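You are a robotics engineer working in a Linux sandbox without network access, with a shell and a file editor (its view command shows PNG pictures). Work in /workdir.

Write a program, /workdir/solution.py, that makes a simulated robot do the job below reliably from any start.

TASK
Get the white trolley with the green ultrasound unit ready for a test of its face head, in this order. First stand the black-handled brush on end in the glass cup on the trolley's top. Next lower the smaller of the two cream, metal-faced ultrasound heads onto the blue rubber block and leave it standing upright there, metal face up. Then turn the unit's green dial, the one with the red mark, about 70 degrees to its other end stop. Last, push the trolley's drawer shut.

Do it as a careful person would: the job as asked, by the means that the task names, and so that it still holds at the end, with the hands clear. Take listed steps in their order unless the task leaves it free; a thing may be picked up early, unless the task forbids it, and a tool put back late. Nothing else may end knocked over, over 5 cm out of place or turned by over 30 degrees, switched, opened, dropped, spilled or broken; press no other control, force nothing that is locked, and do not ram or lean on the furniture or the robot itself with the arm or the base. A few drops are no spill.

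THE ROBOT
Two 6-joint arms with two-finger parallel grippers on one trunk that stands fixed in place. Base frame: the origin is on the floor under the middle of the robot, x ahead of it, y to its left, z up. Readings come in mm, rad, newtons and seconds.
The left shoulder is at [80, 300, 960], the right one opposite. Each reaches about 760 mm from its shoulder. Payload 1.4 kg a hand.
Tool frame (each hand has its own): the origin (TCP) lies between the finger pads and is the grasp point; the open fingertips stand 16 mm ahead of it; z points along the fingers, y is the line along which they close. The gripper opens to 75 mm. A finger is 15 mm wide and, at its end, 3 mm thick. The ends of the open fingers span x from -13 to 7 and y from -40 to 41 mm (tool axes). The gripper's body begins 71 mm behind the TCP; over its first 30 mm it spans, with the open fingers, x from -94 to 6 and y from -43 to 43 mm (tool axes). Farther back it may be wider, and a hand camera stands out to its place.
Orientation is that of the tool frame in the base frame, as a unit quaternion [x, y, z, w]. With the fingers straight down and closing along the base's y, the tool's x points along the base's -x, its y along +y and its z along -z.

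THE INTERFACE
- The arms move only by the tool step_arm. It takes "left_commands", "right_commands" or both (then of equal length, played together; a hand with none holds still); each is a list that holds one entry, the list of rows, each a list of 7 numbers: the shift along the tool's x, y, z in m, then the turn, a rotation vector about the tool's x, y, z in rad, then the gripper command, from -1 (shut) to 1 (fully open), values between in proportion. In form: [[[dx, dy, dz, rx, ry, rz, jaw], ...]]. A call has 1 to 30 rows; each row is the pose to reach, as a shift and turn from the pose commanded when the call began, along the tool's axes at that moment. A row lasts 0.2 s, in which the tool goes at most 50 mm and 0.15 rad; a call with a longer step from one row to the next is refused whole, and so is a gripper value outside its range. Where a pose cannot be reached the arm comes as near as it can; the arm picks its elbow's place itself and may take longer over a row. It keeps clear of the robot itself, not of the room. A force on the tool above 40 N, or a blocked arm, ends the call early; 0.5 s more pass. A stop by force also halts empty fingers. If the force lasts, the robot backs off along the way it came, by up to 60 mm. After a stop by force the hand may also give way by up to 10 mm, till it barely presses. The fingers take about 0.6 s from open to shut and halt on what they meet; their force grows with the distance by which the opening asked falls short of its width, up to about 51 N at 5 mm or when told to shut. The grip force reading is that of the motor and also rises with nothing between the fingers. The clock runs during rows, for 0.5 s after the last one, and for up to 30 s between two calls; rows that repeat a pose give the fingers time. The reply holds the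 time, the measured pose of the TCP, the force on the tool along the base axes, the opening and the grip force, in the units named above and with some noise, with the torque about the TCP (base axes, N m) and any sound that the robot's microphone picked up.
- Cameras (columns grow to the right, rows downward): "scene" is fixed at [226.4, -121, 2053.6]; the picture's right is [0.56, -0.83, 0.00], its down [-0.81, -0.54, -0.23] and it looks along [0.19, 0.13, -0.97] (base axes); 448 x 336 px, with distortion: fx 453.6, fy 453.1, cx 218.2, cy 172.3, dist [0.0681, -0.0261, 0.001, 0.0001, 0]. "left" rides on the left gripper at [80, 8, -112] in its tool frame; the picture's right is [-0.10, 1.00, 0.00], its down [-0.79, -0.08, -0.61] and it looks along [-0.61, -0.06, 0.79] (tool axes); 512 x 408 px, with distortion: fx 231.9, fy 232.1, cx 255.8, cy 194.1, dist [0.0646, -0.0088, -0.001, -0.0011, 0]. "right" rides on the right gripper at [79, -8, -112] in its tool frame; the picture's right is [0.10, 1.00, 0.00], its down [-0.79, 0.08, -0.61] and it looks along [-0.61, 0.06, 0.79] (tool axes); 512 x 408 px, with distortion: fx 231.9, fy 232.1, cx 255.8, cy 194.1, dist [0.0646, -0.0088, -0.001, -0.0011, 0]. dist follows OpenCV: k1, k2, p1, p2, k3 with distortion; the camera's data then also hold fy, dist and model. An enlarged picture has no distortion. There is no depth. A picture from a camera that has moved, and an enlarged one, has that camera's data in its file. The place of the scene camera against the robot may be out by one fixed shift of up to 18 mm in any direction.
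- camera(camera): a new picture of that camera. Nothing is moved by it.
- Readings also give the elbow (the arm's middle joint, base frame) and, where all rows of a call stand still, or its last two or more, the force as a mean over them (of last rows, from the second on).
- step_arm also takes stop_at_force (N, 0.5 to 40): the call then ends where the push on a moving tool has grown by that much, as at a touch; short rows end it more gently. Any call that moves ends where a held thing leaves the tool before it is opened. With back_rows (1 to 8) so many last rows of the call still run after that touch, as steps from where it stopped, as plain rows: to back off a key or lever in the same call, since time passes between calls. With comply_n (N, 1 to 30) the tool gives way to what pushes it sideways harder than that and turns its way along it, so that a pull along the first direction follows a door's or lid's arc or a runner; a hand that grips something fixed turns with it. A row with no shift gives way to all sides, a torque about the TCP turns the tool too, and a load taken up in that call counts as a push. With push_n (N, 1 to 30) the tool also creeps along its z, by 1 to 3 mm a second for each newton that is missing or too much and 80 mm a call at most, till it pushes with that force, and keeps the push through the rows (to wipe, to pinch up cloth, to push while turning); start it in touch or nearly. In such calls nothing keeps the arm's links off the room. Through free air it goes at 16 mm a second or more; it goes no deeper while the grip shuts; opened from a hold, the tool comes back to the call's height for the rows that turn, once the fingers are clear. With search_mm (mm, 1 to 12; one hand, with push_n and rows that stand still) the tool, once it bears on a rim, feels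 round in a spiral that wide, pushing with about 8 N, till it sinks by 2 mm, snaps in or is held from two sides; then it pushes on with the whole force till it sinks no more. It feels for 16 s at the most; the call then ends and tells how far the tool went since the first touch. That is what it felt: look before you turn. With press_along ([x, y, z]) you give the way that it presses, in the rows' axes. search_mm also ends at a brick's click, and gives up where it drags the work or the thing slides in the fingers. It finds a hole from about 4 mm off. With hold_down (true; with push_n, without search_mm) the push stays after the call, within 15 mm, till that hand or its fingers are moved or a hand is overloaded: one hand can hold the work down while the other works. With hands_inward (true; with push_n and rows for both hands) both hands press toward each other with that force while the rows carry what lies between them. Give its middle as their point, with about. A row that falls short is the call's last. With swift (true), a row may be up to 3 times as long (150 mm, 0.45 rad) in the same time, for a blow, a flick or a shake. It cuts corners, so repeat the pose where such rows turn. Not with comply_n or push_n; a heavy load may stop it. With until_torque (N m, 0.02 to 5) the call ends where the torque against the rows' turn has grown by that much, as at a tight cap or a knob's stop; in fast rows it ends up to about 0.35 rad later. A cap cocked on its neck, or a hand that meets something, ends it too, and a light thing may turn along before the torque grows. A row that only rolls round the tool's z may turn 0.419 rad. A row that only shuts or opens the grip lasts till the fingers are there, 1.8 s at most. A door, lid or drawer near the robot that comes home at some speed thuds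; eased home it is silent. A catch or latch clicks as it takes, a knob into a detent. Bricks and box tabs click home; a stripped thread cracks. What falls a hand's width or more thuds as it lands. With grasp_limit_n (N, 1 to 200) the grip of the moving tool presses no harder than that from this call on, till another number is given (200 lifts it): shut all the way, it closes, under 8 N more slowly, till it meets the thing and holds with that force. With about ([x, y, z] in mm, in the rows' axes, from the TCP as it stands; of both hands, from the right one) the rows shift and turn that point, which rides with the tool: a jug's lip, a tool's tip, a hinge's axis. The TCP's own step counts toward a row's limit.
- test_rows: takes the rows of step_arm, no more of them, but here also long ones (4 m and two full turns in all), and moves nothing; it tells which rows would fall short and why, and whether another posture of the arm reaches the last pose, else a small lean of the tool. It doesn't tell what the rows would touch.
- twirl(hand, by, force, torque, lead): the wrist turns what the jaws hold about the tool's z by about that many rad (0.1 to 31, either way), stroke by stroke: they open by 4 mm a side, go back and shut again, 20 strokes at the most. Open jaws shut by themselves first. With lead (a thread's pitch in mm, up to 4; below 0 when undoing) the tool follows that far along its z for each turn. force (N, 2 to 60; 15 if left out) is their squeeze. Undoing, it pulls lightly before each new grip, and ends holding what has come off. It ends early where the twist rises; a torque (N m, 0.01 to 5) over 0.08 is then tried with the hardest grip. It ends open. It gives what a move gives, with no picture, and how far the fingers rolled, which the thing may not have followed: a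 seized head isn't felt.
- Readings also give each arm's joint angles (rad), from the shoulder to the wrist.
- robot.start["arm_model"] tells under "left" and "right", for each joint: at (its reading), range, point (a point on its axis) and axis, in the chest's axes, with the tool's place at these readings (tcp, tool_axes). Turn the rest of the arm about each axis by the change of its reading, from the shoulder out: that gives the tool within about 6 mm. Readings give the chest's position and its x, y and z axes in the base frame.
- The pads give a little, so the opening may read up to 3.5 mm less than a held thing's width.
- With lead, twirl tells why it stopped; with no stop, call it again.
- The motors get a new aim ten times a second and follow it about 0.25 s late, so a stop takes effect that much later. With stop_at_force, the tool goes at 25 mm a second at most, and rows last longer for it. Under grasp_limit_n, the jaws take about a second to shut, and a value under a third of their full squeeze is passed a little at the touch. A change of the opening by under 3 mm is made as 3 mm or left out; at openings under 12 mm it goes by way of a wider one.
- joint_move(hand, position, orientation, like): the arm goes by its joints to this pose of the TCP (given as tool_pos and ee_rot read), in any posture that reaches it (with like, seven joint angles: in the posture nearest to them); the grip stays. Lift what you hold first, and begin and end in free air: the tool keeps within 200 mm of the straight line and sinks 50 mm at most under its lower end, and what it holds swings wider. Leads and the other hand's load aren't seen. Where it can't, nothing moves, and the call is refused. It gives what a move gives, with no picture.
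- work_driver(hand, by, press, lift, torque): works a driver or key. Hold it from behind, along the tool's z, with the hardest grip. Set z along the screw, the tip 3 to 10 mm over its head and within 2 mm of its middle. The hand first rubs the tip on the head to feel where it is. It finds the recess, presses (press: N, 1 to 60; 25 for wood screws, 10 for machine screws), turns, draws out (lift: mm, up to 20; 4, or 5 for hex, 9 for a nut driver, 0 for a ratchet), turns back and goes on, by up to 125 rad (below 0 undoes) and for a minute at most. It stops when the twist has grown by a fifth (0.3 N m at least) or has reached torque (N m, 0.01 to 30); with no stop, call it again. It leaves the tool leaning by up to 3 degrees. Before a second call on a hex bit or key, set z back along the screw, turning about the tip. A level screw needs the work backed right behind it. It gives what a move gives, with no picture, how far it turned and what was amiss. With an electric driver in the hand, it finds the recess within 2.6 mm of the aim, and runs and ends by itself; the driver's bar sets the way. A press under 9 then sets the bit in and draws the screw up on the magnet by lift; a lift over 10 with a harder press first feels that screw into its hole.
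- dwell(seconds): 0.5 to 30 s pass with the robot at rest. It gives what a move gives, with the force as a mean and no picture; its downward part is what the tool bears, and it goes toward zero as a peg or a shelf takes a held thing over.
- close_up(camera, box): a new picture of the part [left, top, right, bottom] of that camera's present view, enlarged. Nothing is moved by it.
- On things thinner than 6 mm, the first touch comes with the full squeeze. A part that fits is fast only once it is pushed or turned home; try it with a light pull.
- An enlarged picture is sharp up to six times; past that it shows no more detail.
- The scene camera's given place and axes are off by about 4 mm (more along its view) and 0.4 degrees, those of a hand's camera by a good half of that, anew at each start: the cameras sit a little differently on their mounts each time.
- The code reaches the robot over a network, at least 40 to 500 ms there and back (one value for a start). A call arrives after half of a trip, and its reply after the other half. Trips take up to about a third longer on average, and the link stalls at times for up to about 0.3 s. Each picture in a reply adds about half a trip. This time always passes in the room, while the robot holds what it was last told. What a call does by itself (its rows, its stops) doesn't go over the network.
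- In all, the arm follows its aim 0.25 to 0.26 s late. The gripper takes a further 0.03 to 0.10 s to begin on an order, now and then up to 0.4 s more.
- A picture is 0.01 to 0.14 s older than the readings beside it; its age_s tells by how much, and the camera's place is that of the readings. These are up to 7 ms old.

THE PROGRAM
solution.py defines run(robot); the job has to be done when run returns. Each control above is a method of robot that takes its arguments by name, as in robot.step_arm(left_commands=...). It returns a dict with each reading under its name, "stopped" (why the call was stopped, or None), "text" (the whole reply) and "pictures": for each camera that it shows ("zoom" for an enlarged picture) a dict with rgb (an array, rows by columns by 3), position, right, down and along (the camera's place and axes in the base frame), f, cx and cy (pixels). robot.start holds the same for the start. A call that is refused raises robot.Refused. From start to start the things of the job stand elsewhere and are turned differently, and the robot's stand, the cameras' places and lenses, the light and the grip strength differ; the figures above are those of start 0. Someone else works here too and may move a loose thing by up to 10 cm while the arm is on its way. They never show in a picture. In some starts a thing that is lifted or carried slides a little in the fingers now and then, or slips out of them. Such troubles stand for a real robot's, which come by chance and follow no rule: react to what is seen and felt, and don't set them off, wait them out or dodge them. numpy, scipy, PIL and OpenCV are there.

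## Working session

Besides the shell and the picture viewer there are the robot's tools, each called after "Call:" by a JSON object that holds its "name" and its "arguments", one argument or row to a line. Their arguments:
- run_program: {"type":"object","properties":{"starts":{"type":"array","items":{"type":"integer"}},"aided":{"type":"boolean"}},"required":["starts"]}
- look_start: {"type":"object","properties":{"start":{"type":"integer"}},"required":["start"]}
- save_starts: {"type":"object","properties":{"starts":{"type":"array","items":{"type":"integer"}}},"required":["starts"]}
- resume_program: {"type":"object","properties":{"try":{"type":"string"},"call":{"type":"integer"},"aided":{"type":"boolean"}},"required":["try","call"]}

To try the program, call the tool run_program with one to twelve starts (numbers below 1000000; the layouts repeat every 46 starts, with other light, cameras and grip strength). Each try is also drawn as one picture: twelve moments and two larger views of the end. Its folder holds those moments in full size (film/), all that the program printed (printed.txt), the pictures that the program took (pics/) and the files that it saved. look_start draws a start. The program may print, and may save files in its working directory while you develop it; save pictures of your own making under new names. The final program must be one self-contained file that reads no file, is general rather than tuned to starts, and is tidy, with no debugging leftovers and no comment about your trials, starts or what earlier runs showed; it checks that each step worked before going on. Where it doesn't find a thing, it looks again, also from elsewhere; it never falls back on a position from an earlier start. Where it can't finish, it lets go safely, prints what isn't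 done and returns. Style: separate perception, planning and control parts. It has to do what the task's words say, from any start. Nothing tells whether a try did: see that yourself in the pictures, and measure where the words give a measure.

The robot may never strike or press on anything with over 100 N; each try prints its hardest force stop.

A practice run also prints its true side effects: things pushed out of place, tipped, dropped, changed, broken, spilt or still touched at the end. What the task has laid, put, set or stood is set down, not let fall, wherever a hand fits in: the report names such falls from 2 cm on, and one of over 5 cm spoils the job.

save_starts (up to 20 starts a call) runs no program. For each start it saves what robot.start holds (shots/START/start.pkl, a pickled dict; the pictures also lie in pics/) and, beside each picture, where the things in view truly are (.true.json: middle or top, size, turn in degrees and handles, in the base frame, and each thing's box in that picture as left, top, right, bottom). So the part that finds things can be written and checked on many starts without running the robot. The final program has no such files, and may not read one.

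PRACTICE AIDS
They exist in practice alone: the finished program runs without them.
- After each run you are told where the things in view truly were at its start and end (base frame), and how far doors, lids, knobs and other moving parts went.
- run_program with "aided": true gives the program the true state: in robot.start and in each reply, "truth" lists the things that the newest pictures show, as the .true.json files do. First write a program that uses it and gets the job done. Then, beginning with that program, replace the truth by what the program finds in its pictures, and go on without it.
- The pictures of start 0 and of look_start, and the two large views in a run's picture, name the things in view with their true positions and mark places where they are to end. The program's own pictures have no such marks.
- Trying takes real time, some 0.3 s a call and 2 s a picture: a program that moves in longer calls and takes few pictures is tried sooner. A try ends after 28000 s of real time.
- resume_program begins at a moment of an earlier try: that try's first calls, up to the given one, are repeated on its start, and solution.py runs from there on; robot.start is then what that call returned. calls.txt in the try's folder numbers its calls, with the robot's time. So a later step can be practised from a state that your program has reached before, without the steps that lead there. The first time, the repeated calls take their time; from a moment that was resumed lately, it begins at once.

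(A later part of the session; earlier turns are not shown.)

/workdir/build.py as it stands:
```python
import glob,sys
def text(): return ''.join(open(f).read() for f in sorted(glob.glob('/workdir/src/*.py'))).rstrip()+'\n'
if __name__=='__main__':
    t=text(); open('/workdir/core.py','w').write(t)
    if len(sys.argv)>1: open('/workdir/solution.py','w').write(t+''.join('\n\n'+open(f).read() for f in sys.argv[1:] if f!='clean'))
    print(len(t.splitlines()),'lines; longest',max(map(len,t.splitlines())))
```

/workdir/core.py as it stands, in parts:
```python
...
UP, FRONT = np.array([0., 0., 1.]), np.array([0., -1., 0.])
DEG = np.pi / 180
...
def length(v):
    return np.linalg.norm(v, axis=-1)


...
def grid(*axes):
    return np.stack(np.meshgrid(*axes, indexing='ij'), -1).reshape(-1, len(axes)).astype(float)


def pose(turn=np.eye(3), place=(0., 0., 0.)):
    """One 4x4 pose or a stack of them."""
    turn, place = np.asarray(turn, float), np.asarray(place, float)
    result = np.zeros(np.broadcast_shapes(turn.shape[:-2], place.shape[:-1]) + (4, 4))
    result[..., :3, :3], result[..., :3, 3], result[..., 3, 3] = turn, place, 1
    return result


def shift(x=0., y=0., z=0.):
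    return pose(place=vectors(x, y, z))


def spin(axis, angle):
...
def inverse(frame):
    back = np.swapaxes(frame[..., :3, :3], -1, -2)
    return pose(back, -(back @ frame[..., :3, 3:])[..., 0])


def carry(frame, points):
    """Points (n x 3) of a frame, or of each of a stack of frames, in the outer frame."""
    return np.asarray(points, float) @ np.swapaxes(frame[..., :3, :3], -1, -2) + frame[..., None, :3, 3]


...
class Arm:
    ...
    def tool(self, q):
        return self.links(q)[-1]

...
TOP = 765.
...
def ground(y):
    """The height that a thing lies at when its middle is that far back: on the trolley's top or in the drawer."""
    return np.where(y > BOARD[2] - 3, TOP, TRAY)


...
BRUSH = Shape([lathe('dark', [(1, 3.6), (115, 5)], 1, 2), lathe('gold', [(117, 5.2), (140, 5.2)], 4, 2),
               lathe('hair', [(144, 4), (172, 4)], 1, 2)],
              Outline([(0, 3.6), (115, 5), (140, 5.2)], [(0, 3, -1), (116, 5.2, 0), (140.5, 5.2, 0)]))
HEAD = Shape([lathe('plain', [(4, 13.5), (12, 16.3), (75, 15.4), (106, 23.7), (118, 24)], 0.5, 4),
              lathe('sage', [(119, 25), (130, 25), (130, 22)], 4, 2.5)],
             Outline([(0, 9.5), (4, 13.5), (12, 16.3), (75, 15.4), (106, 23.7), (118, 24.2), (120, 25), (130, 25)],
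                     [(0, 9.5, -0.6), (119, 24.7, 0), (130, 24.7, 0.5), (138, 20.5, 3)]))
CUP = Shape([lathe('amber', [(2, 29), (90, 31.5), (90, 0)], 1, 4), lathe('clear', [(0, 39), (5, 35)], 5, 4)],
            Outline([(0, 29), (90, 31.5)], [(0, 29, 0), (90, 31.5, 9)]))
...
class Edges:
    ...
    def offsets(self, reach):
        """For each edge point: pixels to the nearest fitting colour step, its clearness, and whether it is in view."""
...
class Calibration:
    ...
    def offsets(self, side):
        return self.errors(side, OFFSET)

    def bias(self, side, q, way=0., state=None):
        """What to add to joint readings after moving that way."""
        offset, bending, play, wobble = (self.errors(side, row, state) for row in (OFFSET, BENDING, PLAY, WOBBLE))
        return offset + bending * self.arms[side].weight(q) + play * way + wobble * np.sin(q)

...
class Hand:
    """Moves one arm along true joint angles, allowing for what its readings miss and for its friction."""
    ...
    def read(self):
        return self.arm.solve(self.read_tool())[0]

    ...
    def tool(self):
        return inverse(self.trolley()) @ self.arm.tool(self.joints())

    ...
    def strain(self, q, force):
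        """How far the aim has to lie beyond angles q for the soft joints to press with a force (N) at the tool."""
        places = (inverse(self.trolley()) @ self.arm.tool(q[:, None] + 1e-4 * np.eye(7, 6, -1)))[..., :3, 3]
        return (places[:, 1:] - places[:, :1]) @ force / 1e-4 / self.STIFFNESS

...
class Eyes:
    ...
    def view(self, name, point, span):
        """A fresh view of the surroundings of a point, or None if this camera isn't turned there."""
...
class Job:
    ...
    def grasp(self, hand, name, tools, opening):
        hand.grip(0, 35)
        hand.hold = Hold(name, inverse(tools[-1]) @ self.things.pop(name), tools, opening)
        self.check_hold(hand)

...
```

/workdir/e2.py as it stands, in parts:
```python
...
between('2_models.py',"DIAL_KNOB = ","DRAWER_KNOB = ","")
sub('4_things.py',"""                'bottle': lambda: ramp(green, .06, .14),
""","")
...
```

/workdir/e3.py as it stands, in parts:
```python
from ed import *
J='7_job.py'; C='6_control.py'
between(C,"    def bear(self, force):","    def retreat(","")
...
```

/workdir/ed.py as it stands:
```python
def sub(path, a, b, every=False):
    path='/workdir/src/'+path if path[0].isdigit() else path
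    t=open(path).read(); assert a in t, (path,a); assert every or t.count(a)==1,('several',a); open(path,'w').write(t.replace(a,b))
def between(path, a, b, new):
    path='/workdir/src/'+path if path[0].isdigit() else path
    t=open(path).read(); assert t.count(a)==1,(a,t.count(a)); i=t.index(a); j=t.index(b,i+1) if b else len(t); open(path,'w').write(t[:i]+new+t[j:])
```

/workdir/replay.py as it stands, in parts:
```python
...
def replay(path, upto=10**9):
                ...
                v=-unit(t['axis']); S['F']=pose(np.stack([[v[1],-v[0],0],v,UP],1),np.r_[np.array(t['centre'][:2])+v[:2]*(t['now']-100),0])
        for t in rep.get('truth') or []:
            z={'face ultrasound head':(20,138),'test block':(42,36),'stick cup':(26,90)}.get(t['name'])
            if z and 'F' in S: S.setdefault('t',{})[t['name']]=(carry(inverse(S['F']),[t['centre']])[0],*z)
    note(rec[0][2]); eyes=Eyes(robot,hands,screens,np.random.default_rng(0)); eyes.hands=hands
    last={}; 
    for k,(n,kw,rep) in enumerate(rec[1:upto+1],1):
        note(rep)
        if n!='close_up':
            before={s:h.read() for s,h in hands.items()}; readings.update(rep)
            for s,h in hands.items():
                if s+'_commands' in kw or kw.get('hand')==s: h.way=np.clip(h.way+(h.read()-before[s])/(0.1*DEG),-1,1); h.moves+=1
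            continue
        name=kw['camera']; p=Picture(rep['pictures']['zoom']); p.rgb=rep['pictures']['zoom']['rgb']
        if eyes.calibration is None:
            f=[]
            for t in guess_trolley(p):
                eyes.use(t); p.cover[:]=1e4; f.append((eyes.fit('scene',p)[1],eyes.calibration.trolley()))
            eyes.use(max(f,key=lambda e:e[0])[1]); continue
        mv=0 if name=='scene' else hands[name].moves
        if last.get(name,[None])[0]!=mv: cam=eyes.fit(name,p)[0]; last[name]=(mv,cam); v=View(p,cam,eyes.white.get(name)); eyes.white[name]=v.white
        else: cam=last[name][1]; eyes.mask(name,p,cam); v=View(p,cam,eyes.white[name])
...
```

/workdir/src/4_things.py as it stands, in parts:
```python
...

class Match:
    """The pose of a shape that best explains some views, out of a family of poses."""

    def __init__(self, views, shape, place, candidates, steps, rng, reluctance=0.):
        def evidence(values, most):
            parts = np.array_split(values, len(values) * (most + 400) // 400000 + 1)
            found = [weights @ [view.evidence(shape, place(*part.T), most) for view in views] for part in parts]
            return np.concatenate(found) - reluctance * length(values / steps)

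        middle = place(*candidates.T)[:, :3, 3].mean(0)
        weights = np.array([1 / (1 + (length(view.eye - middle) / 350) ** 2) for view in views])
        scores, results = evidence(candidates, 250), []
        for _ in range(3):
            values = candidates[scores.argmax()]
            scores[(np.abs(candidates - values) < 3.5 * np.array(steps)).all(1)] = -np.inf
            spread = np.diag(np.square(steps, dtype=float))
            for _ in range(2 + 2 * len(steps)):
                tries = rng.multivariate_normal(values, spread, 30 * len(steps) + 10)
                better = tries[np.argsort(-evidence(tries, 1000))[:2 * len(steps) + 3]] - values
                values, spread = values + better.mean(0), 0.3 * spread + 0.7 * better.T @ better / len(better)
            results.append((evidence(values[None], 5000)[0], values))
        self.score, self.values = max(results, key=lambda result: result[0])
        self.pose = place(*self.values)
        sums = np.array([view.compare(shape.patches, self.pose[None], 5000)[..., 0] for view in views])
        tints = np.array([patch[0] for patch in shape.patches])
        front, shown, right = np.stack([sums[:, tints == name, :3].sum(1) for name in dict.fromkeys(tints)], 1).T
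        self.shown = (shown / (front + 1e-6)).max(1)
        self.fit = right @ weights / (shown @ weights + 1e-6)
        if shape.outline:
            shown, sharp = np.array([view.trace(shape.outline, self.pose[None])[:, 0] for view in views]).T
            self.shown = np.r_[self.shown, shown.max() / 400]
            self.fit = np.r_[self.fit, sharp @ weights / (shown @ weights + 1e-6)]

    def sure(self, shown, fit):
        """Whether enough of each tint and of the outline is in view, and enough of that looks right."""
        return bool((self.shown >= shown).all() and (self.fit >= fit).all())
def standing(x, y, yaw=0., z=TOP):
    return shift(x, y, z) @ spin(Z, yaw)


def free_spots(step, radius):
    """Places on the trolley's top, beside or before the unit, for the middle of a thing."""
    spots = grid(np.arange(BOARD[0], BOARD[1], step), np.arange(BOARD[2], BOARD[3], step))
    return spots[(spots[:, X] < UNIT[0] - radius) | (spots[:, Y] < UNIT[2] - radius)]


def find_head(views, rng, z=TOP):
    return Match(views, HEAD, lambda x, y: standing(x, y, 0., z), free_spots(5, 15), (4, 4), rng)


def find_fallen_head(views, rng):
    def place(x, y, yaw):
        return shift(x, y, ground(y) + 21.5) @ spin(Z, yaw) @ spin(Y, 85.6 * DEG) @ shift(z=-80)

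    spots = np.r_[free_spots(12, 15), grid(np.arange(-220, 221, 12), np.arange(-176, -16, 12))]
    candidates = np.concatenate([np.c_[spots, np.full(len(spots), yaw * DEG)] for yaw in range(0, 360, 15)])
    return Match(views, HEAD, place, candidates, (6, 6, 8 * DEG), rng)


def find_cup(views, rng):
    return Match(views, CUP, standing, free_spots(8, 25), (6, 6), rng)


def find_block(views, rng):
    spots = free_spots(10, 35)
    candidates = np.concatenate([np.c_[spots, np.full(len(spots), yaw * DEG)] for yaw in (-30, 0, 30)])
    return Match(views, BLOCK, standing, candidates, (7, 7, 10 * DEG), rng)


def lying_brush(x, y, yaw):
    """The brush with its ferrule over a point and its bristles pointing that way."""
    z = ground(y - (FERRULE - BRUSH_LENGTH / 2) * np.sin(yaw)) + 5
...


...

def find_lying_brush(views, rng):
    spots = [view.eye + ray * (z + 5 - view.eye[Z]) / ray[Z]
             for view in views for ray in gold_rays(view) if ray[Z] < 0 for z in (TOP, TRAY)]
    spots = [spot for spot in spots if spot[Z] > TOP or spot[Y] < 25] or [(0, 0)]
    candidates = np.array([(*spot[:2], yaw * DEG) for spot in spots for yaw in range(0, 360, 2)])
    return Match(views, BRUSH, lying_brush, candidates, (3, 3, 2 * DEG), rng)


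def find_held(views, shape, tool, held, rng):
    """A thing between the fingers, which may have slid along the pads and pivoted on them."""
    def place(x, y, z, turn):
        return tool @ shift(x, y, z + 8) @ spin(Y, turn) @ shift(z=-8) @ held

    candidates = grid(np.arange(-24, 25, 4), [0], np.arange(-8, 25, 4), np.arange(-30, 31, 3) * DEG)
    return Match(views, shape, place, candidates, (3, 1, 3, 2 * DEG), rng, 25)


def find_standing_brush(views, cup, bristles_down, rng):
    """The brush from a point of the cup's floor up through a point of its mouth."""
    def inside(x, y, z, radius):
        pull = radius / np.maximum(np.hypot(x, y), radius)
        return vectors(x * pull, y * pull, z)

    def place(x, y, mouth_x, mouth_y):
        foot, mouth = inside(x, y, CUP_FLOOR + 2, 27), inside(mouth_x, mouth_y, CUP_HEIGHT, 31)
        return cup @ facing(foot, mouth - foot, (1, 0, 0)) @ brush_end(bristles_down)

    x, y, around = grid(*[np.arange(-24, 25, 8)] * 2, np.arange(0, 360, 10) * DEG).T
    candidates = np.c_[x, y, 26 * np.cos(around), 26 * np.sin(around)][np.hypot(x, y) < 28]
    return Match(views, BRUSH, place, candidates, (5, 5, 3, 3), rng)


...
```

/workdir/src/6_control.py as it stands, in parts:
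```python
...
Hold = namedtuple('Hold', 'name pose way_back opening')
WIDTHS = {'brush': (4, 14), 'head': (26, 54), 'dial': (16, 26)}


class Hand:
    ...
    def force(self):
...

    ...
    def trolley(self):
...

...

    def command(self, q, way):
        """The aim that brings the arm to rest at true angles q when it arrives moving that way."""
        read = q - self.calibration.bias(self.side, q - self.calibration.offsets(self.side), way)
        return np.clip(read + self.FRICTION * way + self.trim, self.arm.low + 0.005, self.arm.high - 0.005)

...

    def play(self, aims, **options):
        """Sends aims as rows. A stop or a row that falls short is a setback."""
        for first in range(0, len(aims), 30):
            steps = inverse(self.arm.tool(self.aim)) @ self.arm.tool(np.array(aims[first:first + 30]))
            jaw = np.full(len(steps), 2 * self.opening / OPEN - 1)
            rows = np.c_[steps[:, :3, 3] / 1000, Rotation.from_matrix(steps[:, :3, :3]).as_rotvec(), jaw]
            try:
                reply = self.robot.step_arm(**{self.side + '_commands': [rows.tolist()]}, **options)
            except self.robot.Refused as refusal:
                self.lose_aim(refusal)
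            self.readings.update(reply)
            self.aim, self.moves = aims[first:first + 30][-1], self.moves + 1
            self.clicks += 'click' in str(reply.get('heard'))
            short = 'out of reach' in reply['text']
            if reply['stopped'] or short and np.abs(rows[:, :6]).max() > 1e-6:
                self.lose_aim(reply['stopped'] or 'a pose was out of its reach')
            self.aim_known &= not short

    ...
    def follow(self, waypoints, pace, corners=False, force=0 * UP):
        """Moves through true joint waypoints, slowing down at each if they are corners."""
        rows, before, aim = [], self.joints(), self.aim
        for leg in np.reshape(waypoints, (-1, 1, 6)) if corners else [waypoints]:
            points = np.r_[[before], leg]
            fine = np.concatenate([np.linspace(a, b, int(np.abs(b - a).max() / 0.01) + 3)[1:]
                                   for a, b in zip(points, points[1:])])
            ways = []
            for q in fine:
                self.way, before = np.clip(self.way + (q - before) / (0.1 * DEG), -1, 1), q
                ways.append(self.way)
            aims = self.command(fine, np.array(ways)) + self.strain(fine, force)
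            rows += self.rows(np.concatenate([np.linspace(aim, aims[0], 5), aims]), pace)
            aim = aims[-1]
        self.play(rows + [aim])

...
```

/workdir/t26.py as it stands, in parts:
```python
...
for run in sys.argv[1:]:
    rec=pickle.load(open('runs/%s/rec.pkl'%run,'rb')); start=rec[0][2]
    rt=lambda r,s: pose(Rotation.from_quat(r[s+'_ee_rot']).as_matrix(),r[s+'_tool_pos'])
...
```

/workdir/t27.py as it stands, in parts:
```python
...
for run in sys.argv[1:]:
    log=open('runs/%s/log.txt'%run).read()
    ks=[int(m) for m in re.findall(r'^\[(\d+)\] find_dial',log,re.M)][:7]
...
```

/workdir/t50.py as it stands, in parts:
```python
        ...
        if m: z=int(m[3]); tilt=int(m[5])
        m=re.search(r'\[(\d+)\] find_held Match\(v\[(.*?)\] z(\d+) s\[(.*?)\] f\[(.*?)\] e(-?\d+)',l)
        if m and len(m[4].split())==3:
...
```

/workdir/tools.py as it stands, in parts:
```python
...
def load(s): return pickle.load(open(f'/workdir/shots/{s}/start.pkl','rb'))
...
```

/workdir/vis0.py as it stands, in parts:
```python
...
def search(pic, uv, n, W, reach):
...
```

```bash
cd /workdir && cp -r src src_ctx9 && cat > e1.py <<'EOF'
from ed import *
between('4_things.py', 'class Match:', "        self.score, self.values = max(results", '''class Match:
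    """The pose of a shape that best explains some views, out of a family of poses.

    With near, the search sets out from that pose alone. Reluctance tells how much more evidence a pose needs."""

    def __init__(self, views, shape, place, candidates, steps, rng, near=None, reluctance=lambda *values: 0):
        def evidence(values, most):
            parts = np.array_split(values, len(values) * (most + 400) // 400000 + 1)
            found = [weights @ [view.evidence(shape, place(*part.T), most) for view in views] for part in parts]
            return np.concatenate(found) - reluctance(*values.T)

        bounds = candidates.min(0) - np.multiply(steps, 3), candidates.max(0) + np.multiply(steps, 3)
        if near is not None:
            apart = length(carry(place(*candidates.T) - near, [0 * UP, 100 * UP])).max(1)
            candidates = candidates[apart < apart.min() + 16]
        middle = place(*candidates.T)[:, :3, 3].mean(0)
        weights = np.array([1 / (1 + (length(view.eye - middle) / 350) ** 2) for view in views])
        scores, results = evidence(candidates, 250), []
        while len(results) < 3 and scores.max() > -np.inf:
            values = candidates[scores.argmax()]
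            scores[(np.abs(candidates - values) < 3.5 * np.array(steps)).all(1)] = -np.inf
            spread = np.diag(np.square(steps, dtype=float))
            for _ in range(2 + 2 * len(steps)):
                tries = np.clip(rng.multivariate_normal(values, spread, 30 * len(steps) + 10), *bounds)
                better = tries[np.argsort(-evidence(tries, 1000))[:2 * len(steps) + 3]] - values
                values, spread = values + better.mean(0), 0.3 * spread + 0.7 * better.T @ better / len(better)
            results.append((evidence(values[None], 5000)[0], values))
''')
sub('4_things.py', '''def find_head(views, rng, z=TOP):
    return Match(views, HEAD, lambda x, y: standing(x, y, 0., z), free_spots(5, 15), (4, 4), rng)''', '''def find_head(views, rng, near=None, z=TOP):
    return Match(views, HEAD, lambda x, y: standing(x, y, 0., z), free_spots(5, 15), (4, 4), rng, near)''')
sub('4_things.py', 'def find_fallen_head(views, rng):', 'def find_fallen_head(views, rng, near=None):')
sub('4_things.py', '(6, 6, 8 * DEG), rng)', '(6, 6, 8 * DEG), rng, near)')
sub('4_things.py', '''def find_cup(views, rng):
    return Match(views, CUP, standing, free_spots(8, 25), (6, 6), rng)''', '''def find_cup(views, rng, near=None):
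    return Match(views, CUP, standing, free_spots(8, 25), (6, 6), rng, near)''')
sub('4_things.py', 'def find_block(views, rng):', 'def find_block(views, rng, near=None):')
sub('4_things.py', '(7, 7, 10 * DEG), rng)', '(7, 7, 10 * DEG), rng, near)')
sub('4_things.py', 'def find_lying_brush(views, rng):', 'def find_lying_brush(views, rng, near=None):')
sub('4_things.py', 'candidates, (3, 3, 2 * DEG), rng)', 'candidates, (3, 3, 2 * DEG), rng, near)')
between('4_things.py', 'def find_held(', 'def find_standing_brush', '''def find_held(views, shape, tool, held, rng):
    """A thing between the fingers, which may have pivoted on the pads and slid along them, mainly downward."""
    def place(aside, across, down, turn):
        return tool @ plumb @ shift(aside, across, down) @ plumb.T @ shift(z=8) @ spin(Y, turn) @ shift(z=-8) @ held

    def reluctance(aside, across, down, turn):
        return 5 * aside ** 2 + 12 * across ** 2 + 8 * np.abs(down) + 12 * np.abs(turn) / DEG

    plumb = spin(Y, np.arctan2(-tool[Z, X], -tool[Z, Z]))
    candidates = grid(np.arange(-8, 9, 4), [0], np.arange(-16, 41, 4), np.arange(-30, 31, 3) * DEG)
    return Match(views, shape, place, candidates, (3, 1, 3, 2 * DEG), rng, reluctance=reluctance)


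''')
EOF
python e1.py && cat ed.py && python build.py && cat > t52.py <<'EOF'
import sys, re
from replay import *
np.set_printoptions(precision=1,suppress=True,linewidth=220)
for run in sys.argv[1:]:
    L=open('runs/%s/log.txt'%run).read().splitlines()
    ev={}; grasp={}; last=None; truth={}; cur={}; old={}
    for l in L:
        k=int(re.match(r'\[(\d+)\]',l)[1]) if l.startswith('[') and re.match(r'\[(\d+)\]',l) else None
        if k is None: continue
        m=re.search(r'TRUE (face ultrasound head|mask brush) \(\((.*?)\), (-?\d+), (\d+)',l)
        if m: cur[m[1].split()[-1]]=(np.array(m[2].split(','),float),int(m[4]))
        m=re.search(r'(find_head|find_fallen_head|find_lying_brush) Match\(v\[(.*?)\]',l)
        if m:
            v=np.array(m[2].split(','),float)
            if m[1]=='find_head': last=('head',standing(*v))
            elif m[1]=='find_lying_brush': last=('brush',lying_brush(*v))
            else: last=('head',shift(v[0],v[1],ground(v[1])+21.5)@spin(Z,v[2])@spin(Y,85.6*DEG)@shift(z=-80))
        m=re.search(r'grip \(0, 35\) (\w+)',l)
        if m: grasp[k]=(m[1],)+last
        if 'find_held' in l: ev[k]=dict(cur); old[k]=l.split('Match')[1]
    if not ev: continue
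    rec=pickle.load(open('runs/%s/rec.pkl'%run,'rb')); hold=None; buf=[]; done=set()
    kinds=[r[0] for r in rec]; rd={k:{x:y for x,y in rec[k][2].items() if x!='pictures'} for k in grasp}; del rec
    for k,name,v,eyes in replay('runs/'+run,max(ev)):
        if kinds[k-1]!='close_up': buf={}
        if not isinstance(buf,dict): buf={}
        buf[name]=v
        if k in ev:
            g=max(x for x in grasp if x<k); side,what,P=grasp[g]; h=eyes.hands[side]
            hh=Hand(None,side,rd[g]); hh.calibration=eyes.calibration
            held=inverse(hh.tool())@P
            shape,mid=(HEAD,69) if what=='head' else (BRUSH,87.5)
            sets=[list(buf)] if what=='brush' or len(buf)==1 else [[n for n in buf if n!=side],list(buf)]
            for names in sets:
                m=find_held([buf[n] for n in names],shape,h.tool(),held,eyes.rng); c,tilt=ev[k][what]
                t=np.arccos(abs(m.pose[2,2]))/DEG
                print(run[-3:],k,what,''.join('o' if n==side else n[0] for n in names),'v',m.values*[1,1,1,1/DEG],'s',(m.shown*100).astype(int),'f',(m.fit*100).astype(int),'e%d'%m.score,'err',carry(m.pose,[(0,0,mid)])[0]-c,'tilt %.0f/%d'%(t,tilt if what=='head' else 90-tilt),flush=True)
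EOF
(timeout 560 python t52.py 025_start161 025_start155 025_start165 024_start154 023_start150 025_start160 025_start149 > o1.txt 2>&1 &  timeout 560 python t52.py 023_start138 023_start143 025_start163 025_start164 025_start171 024_start157 024_start111 024_start139 > o2.txt 2>&1; wait); cat o1.txt o2.txt | sed -e 's/  */ /g' -e 's/\[ /[/g' -e 's/ \]/]/g'
```

```text
def sub(path, a, b, every=False):
    path='/workdir/src/'+path if path[0].isdigit() else path
    t=open(path).read(); assert a in t, (path,a); assert every or t.count(a)==1,('several',a); open(path,'w').write(t.replace(a,b))
def between(path, a, b, new):
    path='/workdir/src/'+path if path[0].isdigit() else path
    t=open(path).read(); assert t.count(a)==1,(a,t.count(a)); i=t.index(a); j=t.index(b,i+1) if b else len(t); open(path,'w').write(t[:i]+new+t[j:])
2106 lines; longest 120
161 54 brush los v [-6.7 -1.2 10.2 0.] s [91 0 77 49] f [36 0 13 63] e1524 err [8.2 1.1 -4.9] tilt 6/4
161 72 head o v [0.9 1.7 22.5 -1.] s [99 82 89] f [99 95 52] e2507 err [5.8 1. -1.8] tilt 1/4
161 80 head r v [4.2 0.3 22.9 -1.1] s [99 98 114] f [92 73 57] e1698 err [1.7 -2.2 -2.] tilt 1/3
161 80 head ro v [4.3 2.9 21.7 -0.1] s [99 82 111] f [94 83 57] e3956 err [0.3 0.2 -0.8] tilt 0/3
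161 83 head r v [5.2 0.5 22.5 10.3] s [99 96 117] f [85 73 56] e1507 err [1.6 -2.4 -2.4] tilt 5/7
161 83 head ro v [5. 2.8 22. 11.3] s [99 87 114] f [91 81 56] e3636 err [0.6 -0.3 -1.8] tilt 6/7
161 146 head o v [-4.1 3. 8.6 10.1] s [78 59 49] f [71 55 60] e919 err [0.5 -4.5 -4.2] tilt 14/13
161 155 head l v [-10.6 0.3 0.9 9.7] s [95 99 118] f [92 96 68] e2315 err [1.1 1. 1.5] tilt 1/1
161 155 head lo v [-10.5 2.6 0.9 9.7] s [97 99 118] f [83 72 68] e3602 err [-1.3 0.7 1.4] tilt 1/1
161 158 head l v [-10.2 0.7 0.6 9.9] s [95 99 121] f [90 98 67] e2057 err [1.6 1.3 1.6] tilt 2/2
161 158 head lo v [-10.1 2.5 -0.4 10.] s [97 99 121] f [78 70 70] e3483 err [-0.1 1. 2.7] tilt 2/2
161 202 head o v [-3.1 3. -1.3 3.2] s [79 64 46] f [62 54 53] e580 err [0.8 -0.4 -0.3] tilt 6/3
161 207 head r v [0. -0.3 0. 0.] s [6 0 10] f [98 0 22] e-10 err [4.9 -3.3 -1.9] tilt 1/4
161 207 head ro v [-5.2 3. -2.2 3.4] s [78 64 45] f [70 60 52] e583 err [0.1 0.8 0.3] tilt 4/4
161 259 head o v [-3.6 1.6 -2. 4.2] s [81 61 48] f [58 5 67] e600 err [2. 1. 1.2] tilt 8/4
161 268 head l v [-3.3 1.1 0. 1.8] s [74 99 104] f [80 72 69] e1857 err [1.1 0.2 -0.9] tilt 2/1
161 268 head lo v [-3.3 1.5 -0.4 1.6] s [81 99 103] f [66 44 63] e2202 err [0.8 0.2 -0.5] tilt 2/1
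161 271 head l v [-2.6 1.6 0.4 2.4] s [76 96 104] f [80 78 64] e1415 err [1.3 -0.3 -1.4] tilt 2/0
161 271 head lo v [-2.9 2.3 -0.2 1.6] s [81 96 105] f [63 48 63] e1947 err [0.5 -0.1 -0.8] tilt 1/0
155 44 brush ls v [1.8 -0.3 4.5 -3.9] s [97 0 42 51] f [76 0 27 78] e1191 err [-1.1 -2.7 -1.4] tilt 9/9
155 65 head o v [0.5 0.4 1.7 -0.2] s [96 70 65] f [99 94 59] e2372 err [-0.9 -1. -1.7] tilt 1/2
155 73 head r v [-1.4 1.6 0.1 -0.] s [90 51 88] f [97 41 64] e1368 err [0.1 0.8 -1.2] tilt 1/1
155 73 head ro v [-1.1 0.5 0.4 0.] s [96 72 93] f [97 74 68] e4553 err [0.1 -0.4 -1.5] tilt 1/1
155 76 head r v [-1.2 1.2 -0.5 1.2] s [89 43 84] f [90 36 68] e1297 err [-0.2 -0.3 -0.4] tilt 1/1
155 76 head ro v [-1.5 0.7 1.5 1.8] s [97 72 88] f [91 74 70] e4375 err [-0.2 -0.8 -2.4] tilt 2/1
165 71 brush ls v [-0.2 0.1 6.4 -1.2] s [93 0 0 49] f [82 0 0 80] e1243 err [6.1 1.5 -5.1] tilt 5/4
165 103 head o v [-1. 0.4 0.7 0.8] s [96 72 70] f [99 94 62] e2691 err [0.2 1. -1.] tilt 2/2
165 111 head r v [-0.1 2.7 1.7 -0.1] s [94 60 98] f [96 42 49] e848 err [-1.6 2.7 -1.6] tilt 4/4
165 111 head ro v [-0.2 0.1 0.6 0.3] s [99 79 100] f [95 67 63] e4119 err [-0.4 0.4 -0.6] tilt 3/4
165 115 head r v [0.9 2.9 1.5 -0.1] s [94 68 95] f [96 57 51] e1090 err [-0.9 3.1 -1.6] tilt 0/0
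165 115 head ro v [-0.2 0.2 0.4 0.3] s [98 81 102] f [95 72 63] e4397 err [0.6 0.7 -0.6] tilt 0/0
165 118 head r v [0.6 2.6 1.4 0.7] s [92 67 99] f [92 58 56] e1317 err [-0.8 3. -2.] tilt 1/1
165 118 head ro v [0.1 0.6 0.2 0.7] s [96 74 101] f [92 75 66] e4601 err [0.1 1.1 -0.8] tilt 1/1
154 48 brush os v [1.7 -0. 2. 2.5] s [76 99 76 58] f [93 43 86 77] e915 err [-2.6 4.4 -4.] tilt 18/10
154 74 head o v [0.2 0.6 0.6 0.2] s [96 73 70] f [99 93 59] e2375 err [-1.3 0.2 0.2] tilt 1/1
154 82 head r v [-0.8 2.2 1. 0.3] s [94 58 97] f [95 41 63] e1582 err [-0.8 2. -0.6] tilt 0/0
154 82 head ro v [-0.5 0.8 0.7 0.4] s [98 73 100] f [96 70 68] e4852 err [-0.7 0.5 -0.3] tilt 0/0
154 85 head r v [-0.4 0.5 -0.2 1.7] s [96 60 98] f [92 31 64] e1518 err [-0.5 0.4 -0.3] tilt 1/1
154 85 head ro v [-0.2 0.5 0.6 1.5] s [97 73 96] f [93 67 69] e4636 err [-0.6 0.4 -1.1] tilt 1/1
150 44 brush ls v [-5.7 0.6 -1.6 -20.4] s [86 0 0 43] f [80 0 0 78] e698 err [2.1 -2.9 4.4] tilt 14/-13
150 47 brush ls v [-4.1 0.6 3.9 -20.] s [81 0 0 45] f [87 0 0 80] e960 err [-2.4 -2.8 1.1] tilt 6/0
150 66 head o v [0.1 1.1 0.4 0.2] s [96 73 68] f [98 93 64] e2659 err [-2.1 -0.8 -0.3] tilt 1/1
150 74 head r v [-1. 0. 1.1 0.4] s [96 55 88] f [94 45 64] e1648 err [0.2 -0.3 -0.9] tilt 1/0
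150 74 head ro v [-1.5 1.1 1.1 0.7] s [97 74 86] f [97 77 71] e5038 err [0.3 0.8 -0.9] tilt 1/0
150 77 head r v [-1.2 0.9 0.6 1.] s [91 51 94] f [91 44 66] e1768 err [-0.3 0.2 -0.8] tilt 0/0
150 77 head ro v [-1.2 1. 0.7 1.1] s [96 74 94] f [93 76 72] e5029 err [-0.3 0.3 -0.9] tilt 1/0
160 56 brush ls v [1.2 0.2 7. -0.3] s [97 2 99 52] f [87 9 47 80] e1380 err [3.5 1.6 -4.6] tilt 13/13
160 78 head o v [0.7 0.1 1.4 -0.1] s [96 72 68] f [99 95 61] e2561 err [-0.6 -1.9 -1.6] tilt 1/2
160 86 head r v [-1.6 1.2 1. -0.1] s [95 65 100] f [92 43 54] e1035 err [-0.4 1.1 -1.1] tilt 4/3
160 86 head ro v [-1.6 0.8 1. 0.1] s [96 72 100] f [96 74 65] e4380 err [-0.4 0.6 -1.1] tilt 3/3
160 90 head r v [-1.3 1.2 0. -0.2] s [95 74 101] f [92 54 57] e1343 err [0.6 -0.1 -0.4] tilt 0/0
160 90 head ro v [-0.9 0.9 1.1 -0.4] s [96 78 101] f [96 76 66] e4569 err [0.4 -0.4 -1.5] tilt 0/0
160 93 head r v [-1.2 1.2 0.2 0.7] s [92 77 100] f [87 49 60] e1337 err [0.2 -0.1 -0.9] tilt 0/0
160 93 head ro v [-1. 1. 1.2 0.6] s [96 79 101] f [91 73 67] e4436 err [0.2 -0.3 -1.9] tilt 0/0
149 44 brush ls v [0. -0. 0. -0.] s [0 0 0 0] f [0 0 0 0] e0 err [-0.7 -13.2 -1.7] tilt 6/1
149 70 head o v [-1.9 0.5 2. 1.5] s [97 72 70] f [99 93 61] e2574 err [0.4 1.2 -2.] tilt 3/1
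149 88 head o v [-1.7 0.6 2. 1.8] s [97 74 72] f [99 92 61] e2707 err [1.3 1.3 -2.] tilt 3/2
149 96 head r v [0.5 1.9 -0.2 0.5] s [95 67 96] f [94 53 56] e1364 err [-0.6 1.7 -0.3] tilt 4/4
149 96 head ro v [0.4 1.1 -0. 0.6] s [96 73 99] f [96 74 66] e4836 err [-0.4 0.9 -0.4] tilt 3/4
149 100 head r v [0.5 0.3 -0.2 0.5] s [99 77 104] f [92 42 60] e1601 err [-0.5 0.1 0.2] tilt 0/1
149 100 head ro v [0.6 0.6 -0. 0.5] s [99 77 103] f [95 71 68] e4955 err [-0.7 0.3 0.1] tilt 0/1
149 103 head r v [0.8 0.6 -0.7 1.8] s [96 68 102] f [90 47 63] e1691 err [-1.3 0.8 0.4] tilt 0/0
149 103 head ro v [0.8 0.1 -0.2 1.8] s [97 72 102] f [93 72 70] e4882 err [-1.2 0.3 -0.1] tilt 0/0
138 49 brush ors v [0.1 -0.9 0.4 -3.] s [94 22 99 42] f [85 54 94 83] e865 err [2.4 -0.5 1.5] tilt 14/0
138 67 head o v [-0.9 0.5 0.5 1.5] s [97 74 70] f [99 93 61] e2578 err [2.4 -0.7 -0.3] tilt 3/2
138 75 head r v [0.7 0.9 1.3 0.5] s [95 57 95] f [93 36 68] e1709 err [1.1 1. -1.2] tilt 0/1
138 75 head ro v [1. 0.3 -0.5 0.4] s [96 73 95] f [95 74 71] e5048 err [0.9 0.3 0.6] tilt 0/1
138 78 head r v [1.5 1.3 0.2 0.8] s [91 44 89] f [92 34 64] e1336 err [-0.1 0.5 -0.4] tilt 1/1
138 78 head ro v [1.1 0.5 -0.2 1.5] s [96 73 85] f [91 74 71] e4543 err [0. -0.4 -0.] tilt 0/1
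143 44 brush ls v [0.8 0.1 10.7 0.1] s [94 0 36 53] f [83 0 73 79] e1414 err [6.1 2.6 -3.4] tilt 13/9
143 64 head o v [-0.7 1.2 0.4 0.9] s [96 72 71] f [99 92 62] e2576 err [0.3 0.2 -0.] tilt 3/2
143 72 head r v [-0.2 2. 1.7 -0.] s [99 74 99] f [90 32 53] e838 err [-0.1 1. -2.] tilt 2/2
143 72 head ro v [-0.7 1.7 0.7 0.6] s [98 74 99] f [94 69 64] e3965 err [0.2 0.8 -1.] tilt 1/2
143 75 head r v [0.4 2.6 0.8 2.] s [97 67 97] f [87 35 55] e851 err [-0. 0.7 -1.3] tilt 1/1
143 75 head ro v [-0.1 1.4 0.1 2.5] s [98 75 104] f [89 69 66] e4196 err [0.6 -0.3 -0.5] tilt 0/1
163 44 brush ls v [-1.5 0.1 9.8 -0.] s [99 17 48 58] f [84 86 0 80] e1506 err [4.5 1. -7.9] tilt 7/7
163 62 head o v [-0.7 0.3 1.9 0.1] s [96 74 71] f [99 94 59] e2515 err [-0.6 -0.8 -2.4] tilt 1/1
163 70 head r v [0.1 1.7 0.4 -0.1] s [94 68 102] f [93 45 53] e979 err [-1.3 0.7 -1.1] tilt 1/0
163 70 head ro v [0.2 0.7 0.3 -0.3] s [96 73 101] f [96 73 65] e4272 err [-1. -0.3 -1.] tilt 1/0
163 73 head r v [-0.5 1.1 -0.9 1.8] s [93 69 100] f [88 41 57] e1034 err [-0.5 0.2 0.3] tilt 0/0
163 73 head ro v [0.3 0.8 0.7 1.2] s [96 72 99] f [92 73 67] e4291 err [-0.8 -0.2 -1.3] tilt 0/0
164 48 brush ls v [-0.7 0.2 5.7 0.2] s [94 0 31 51] f [84 0 17 79] e1289 err [8.5 0.3 -6.6] tilt 14/13
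164 70 head o v [-0.3 1.3 1.5 0.1] s [88 76 66] f [99 98 64] e2624 err [-0.2 -1.9 -0.5] tilt 1/1
164 78 head r v [-1. 2.2 1.6 0.] s [93 53 90] f [87 25 57] e1058 err [-0.3 -0.4 -1.2] tilt 2/2
164 78 head ro v [-0.6 0.9 1.2 0.1] s [94 77 94] f [94 68 67] e4930 err [0.6 -1.4 -0.7] tilt 2/2
164 81 head r v [-1. 2. 1.4 0.8] s [88 49 87] f [87 28 58] e1062 err [-0.3 0.1 -0.8] tilt 2/2
164 81 head ro v [-1.2 2.7 1.6 0.9] s [87 75 84] f [94 75 68] e4606 err [-0.9 0.6 -1.] tilt 2/2
171 49 brush ors v [-0.9 -0.8 -2.6 0.1] s [96 99 99 46] f [85 86 37 79] e1228 err [-1.8 0.8 2.] tilt 6/3
171 71 head o v [-0.8 0.9 1.3 0.1] s [96 72 72] f [99 95 62] e2720 err [-0.4 -0.5 -0.9] tilt 2/1
171 79 head r v [-1.7 0.6 1.2 -0.4] s [99 73 107] f [92 32 53] e1033 err [1.1 0.7 -1.2] tilt 0/0
171 79 head ro v [-1.9 0.3 1.1 -0.1] s [99 74 106] f [95 70 65] e4585 err [1.2 0.5 -1.1] tilt 0/0
171 82 head r v [-1. 1.5 1. -0.2] s [99 65 107] f [87 35 56] e1167 err [0.4 0.3 -1.7] tilt 1/0
171 82 head ro v [-1.1 1.5 0.4 0.] s [99 72 107] f [91 72 66] e4548 err [0.3 0.3 -1.1] tilt 0/0
157 78 brush os v [1.9 -0.8 -0.2 0.1] s [59 19 0 19] f [97 54 0 83] e1505 err [0.8 -0.3 -1.4] tilt 6/-3
157 96 head o v [-0.5 1.3 1.8 1.2] s [84 75 65] f [99 99 60] e2272 err [0.1 -1. -1.] tilt 2/1
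157 104 head r v [-0.5 -1.3 0.3 -0.1] s [94 16 65] f [96 31 67] e1056 err [2.1 -0.8 0.] tilt 1/2
157 104 head ro v [-2. 0.4 1.1 0.3] s [94 76 66] f [99 94 72] e4804 err [1.3 1.2 -0.8] tilt 1/2
157 107 head r v [-0. -0.9 0. 0.1] s [93 8 58] f [94 9 69] e939 err [2.7 -0.2 0.2] tilt 2/2
157 107 head ro v [-1.5 0.6 0.7 0.6] s [91 76 65] f [98 94 75] e4608 err [2. 1.5 -0.5] tilt 2/2
111 43 brush os v [-0.4 -0.2 4.8 1.3] s [76 96 70 49] f [95 83 97 69] e542 err [-2. -0.8 2.9] tilt 12/6
111 61 head o v [1.2 0.5 0.5 -0.1] s [85 74 67] f [99 99 61] e2456 err [-0. 0. -0.1] tilt 2/2
111 70 head r v [0.6 1.1 0.9 0.5] s [95 48 80] f [97 66 59] e1257 err [-0.6 0.4 -0.4] tilt 1/0
111 70 head ro v [0.1 2. 0.8 0.3] s [95 74 78] f [99 91 72] e5315 err [-1. 1.4 -0.3] tilt 1/0
111 73 head r v [0.9 0.5 -0.1 0.6] s [95 37 71] f [92 63 64] e1174 err [-0. -0.7 0.6] tilt 0/0
111 73 head ro v [-1.1 3. 0.8 0.8] s [94 77 70] f [97 93 70] e4667 err [-1.2 2.2 -0.3] tilt 1/0
139 47 brush ls v [-6.6 1.1 -1.2 -25.2] s [92 0 13 48] f [85 0 61 80] e772 err [0.8 -2.4 1.1] tilt 14/-13
139 71 brush ls v [1.5 -0.6 -0.4 -3.] s [94 0 61 52] f [88 0 60 81] e1439 err [4.8 0.6 -2.7] tilt 10/8
139 92 head o v [-0.6 1.5 0.9 0.] s [96 73 71] f [99 93 64] e2770 err [-1.2 -0.8 -0.6] tilt 2/2
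139 99 head r v [0.2 2.6 1.5 -1.] s [95 67 99] f [92 54 57] e1303 err [0.2 3.1 -1.4] tilt 1/0
139 99 head ro v [-0.6 0.8 1.1 -0.6] s [98 77 103] f [95 74 67] e4718 err [1.1 1.6 -1.] tilt 0/0
139 102 head r v [0.1 2.9 1.9 -0.3] s [94 65 99] f [91 54 61] e1398 err [-0.3 2.6 -1.8] tilt 1/1
139 102 head ro v [-0.2 0.7 0.5 -0.6] s [98 76 101] f [93 74 69] e4734 err [0.8 0.6 -0.5] tilt 1/1
```

```bash
cd /workdir && cat > t53.py <<'EOF'
import sys, re, pickle
from core import *
np.set_printoptions(precision=2,suppress=True,linewidth=220)
# load estimate: joint sag after travel with the head (run 161) against strain per newton
rec=pickle.load(open('runs/025_start161/rec.pkl','rb'))
for k,side,dq in ((144,'right',(0.4,-6.1,-15.7)),(257,'right',(0.9,-6.3,-13.8)),(200,'left',(-2.7,-5,-11.6)),(71,'left',(-5,-1.9,-6.6)),(197,'left',(-2.1,-.3,-6.7)),(255,'right',(-.4,-2.4,-6.4)),(142,'right',(.7,-3,-3.8)),(161,'right',(2.2,-3.8,-4.7))):
    h=Hand(None,side,rec[k][2]); h.trolley=lambda:np.eye(4); q=h.read()
    s=h.strain(q[None],-UP)[0]; d=(h.arm.tool(q+s)-h.arm.tool(q))[:3,3]
    print(k,side,d,'N',dq[2]/d[2])
EOF
python t53.py
```

```text
144 right [ -3.03  -3.87 -10.05] N 1.5617440370666542
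257 right [-2.91 -3.83 -9.86] N 1.3989985939229013
200 left [-2.5  -0.68 -6.08] N 1.9086560735680056
71 left [-2.62  1.59 -3.41] N 1.934068267902582
197 left [-0.19 -0.61 -2.46] N 2.728915847893684
255 right [ 0.35 -1.15 -2.91] N 2.1981492010855255
142 right [-1.02 -2.25 -3.38] N 1.1256399316219832
161 right [-1.06 -2.25 -3.35] N 1.4030226733470765
```

```bash
cd /workdir && cat > e2.py <<'EOF'
from ed import *
between('6_control.py', '    def command(self, q, way):', '    def play(', '''    def command(self, q, way, force=0 * UP):
        """The aim that brings the arm to rest at true angles q, arriving that way, with its load and a force."""
        read = q - self.calibration.bias(self.side, q - self.calibration.offsets(self.side), way)
        aim = np.clip(read + self.FRICTION * way + self.trim, self.arm.low + 0.005, self.arm.high - 0.005)
        return aim + self.strain(q, force + (WEIGHTS[self.hold.name] if self.hold else 0) * UP)

    def strain(self, q, force):
        """How far the aim has to lie beyond angles q for the soft joints to exert a force (N) at the tool."""
        places = (inverse(self.trolley()) @ self.arm.tool(q[..., None, :] + 1e-4 * np.eye(7, 6, -1)))[..., :3, 3]
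        return (places[..., 1:, :] - places[..., :1, :]) @ force / 1e-4 / self.STIFFNESS

''')
sub('6_control.py', 'aims = self.command(fine, np.array(ways)) + self.strain(fine, force)', 'aims = self.command(fine, np.array(ways), force)')
sub('6_control.py', "'dial': (16, 26)}\n", "'dial': (16, 26)}\nWEIGHTS = {'brush': 0.1, 'head': 1.9}\n")
EOF
python e2.py; grep -n "way_back\|\.hold\b" src/*.py inject.py | cut -c1-170
```

```text
src/6_control.py:13:Hold = namedtuple('Hold', 'name pose way_back opening')
src/6_control.py:26:        self.calibration, self.hold, self.clicks = None, None, 0
src/6_control.py:44:        return bool(self.hold) and WIDTHS[self.hold.name][0] < self.width() < WIDTHS[self.hold.name][1]
src/6_control.py:59:        return aim + self.strain(q, force + (WEIGHTS[self.hold.name] if self.hold else 0) * UP)
src/7_job.py:38:        return planner.holding(*hand.hold[:2]) if hand.hold else planner
src/7_job.py:49:        for extra in (15, 0, -12) if hand.hold else (5, -3, -12):
src/7_job.py:57:        if not hand.hold and np.abs(hand.joints() - hand.arm.rest).max() > 8 * DEG:
src/7_job.py:84:        frames = self.things | {h.hold.name: h.tool() @ h.hold.pose for h in self.hands.values() if h.hold}
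src/7_job.py:109:        free = [hand for hand in self.hands.values() if not hand.hold]
src/7_job.py:177:        return next((hand for hand in self.hands.values() if hand.hold and hand.hold.name == name), None)
src/7_job.py:203:        hand.hold = Hold(name, inverse(tools[-1]) @ self.things.pop(name), tools, opening)
src/7_job.py:208:        name, held, tools, _ = hand.hold
src/7_job.py:214:            raise Setback(f'the {hand.hold.name} is not in the fingers')
src/7_job.py:219:        shape, shown, fit = HELD[hand.hold.name]
src/7_job.py:220:        views = [view.behind(self.screens(hand.hold.name)) for view in views]
src/7_job.py:221:        match = find_held(views, shape, hand.tool(), hand.hold.pose, self.rng) if views else None
src/7_job.py:223:            hand.hold = hand.hold._replace(pose=inverse(hand.tool()) @ match.pose)
src/7_job.py:229:        name, held, _, opening = hand.hold
src/7_job.py:230:        self.things[name], hand.hold = hand.tool() @ held, None
src/7_job.py:295:            place = plan_brush_place(self.planner(hand, BRUSH_OPENING, True), self.things['cup'], hand.hold.pose,
src/7_job.py:298:                self.put_down(hand, hand.hold.way_back)
src/7_job.py:300:            end = hand.hold.pose @ brush_end(self.bristles_down)
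src/7_job.py:355:        _, held, _, opening = hand.hold
src/7_job.py:358:            self.put_down(hand, hand.hold.way_back)
src/7_job.py:371:        head = hand.tool() @ hand.hold.pose
src/7_job.py:379:        self.review_hold(hand, self.eyes.views(carry(hand.tool() @ hand.hold.pose, [70 * UP])[0], 170, [hand.side]))
src/7_job.py:390:                down = shift(z=TOP + BLOCK_HEIGHT - (hand.tool() @ hand.hold.pose)[Z, 3]) @ hand.tool()
src/7_job.py:505:                hand.hold = None
src/7_job.py:511:            if hand.hold:
src/7_job.py:512:                self.put_down(hand, hand.hold.way_back)
inject.py:12:        b = hand.tool() @ hand.hold.pose @ shift(z=87)
inject.py:34:        h = hand.tool() @ hand.hold.pose
inject.py:35:        goal = shift(h[0, 3] + 10, 18, 775) @ spin(Y, 24 * DEG) @ pose(h[:3, :3]) @ inverse(hand.hold.pose)
```

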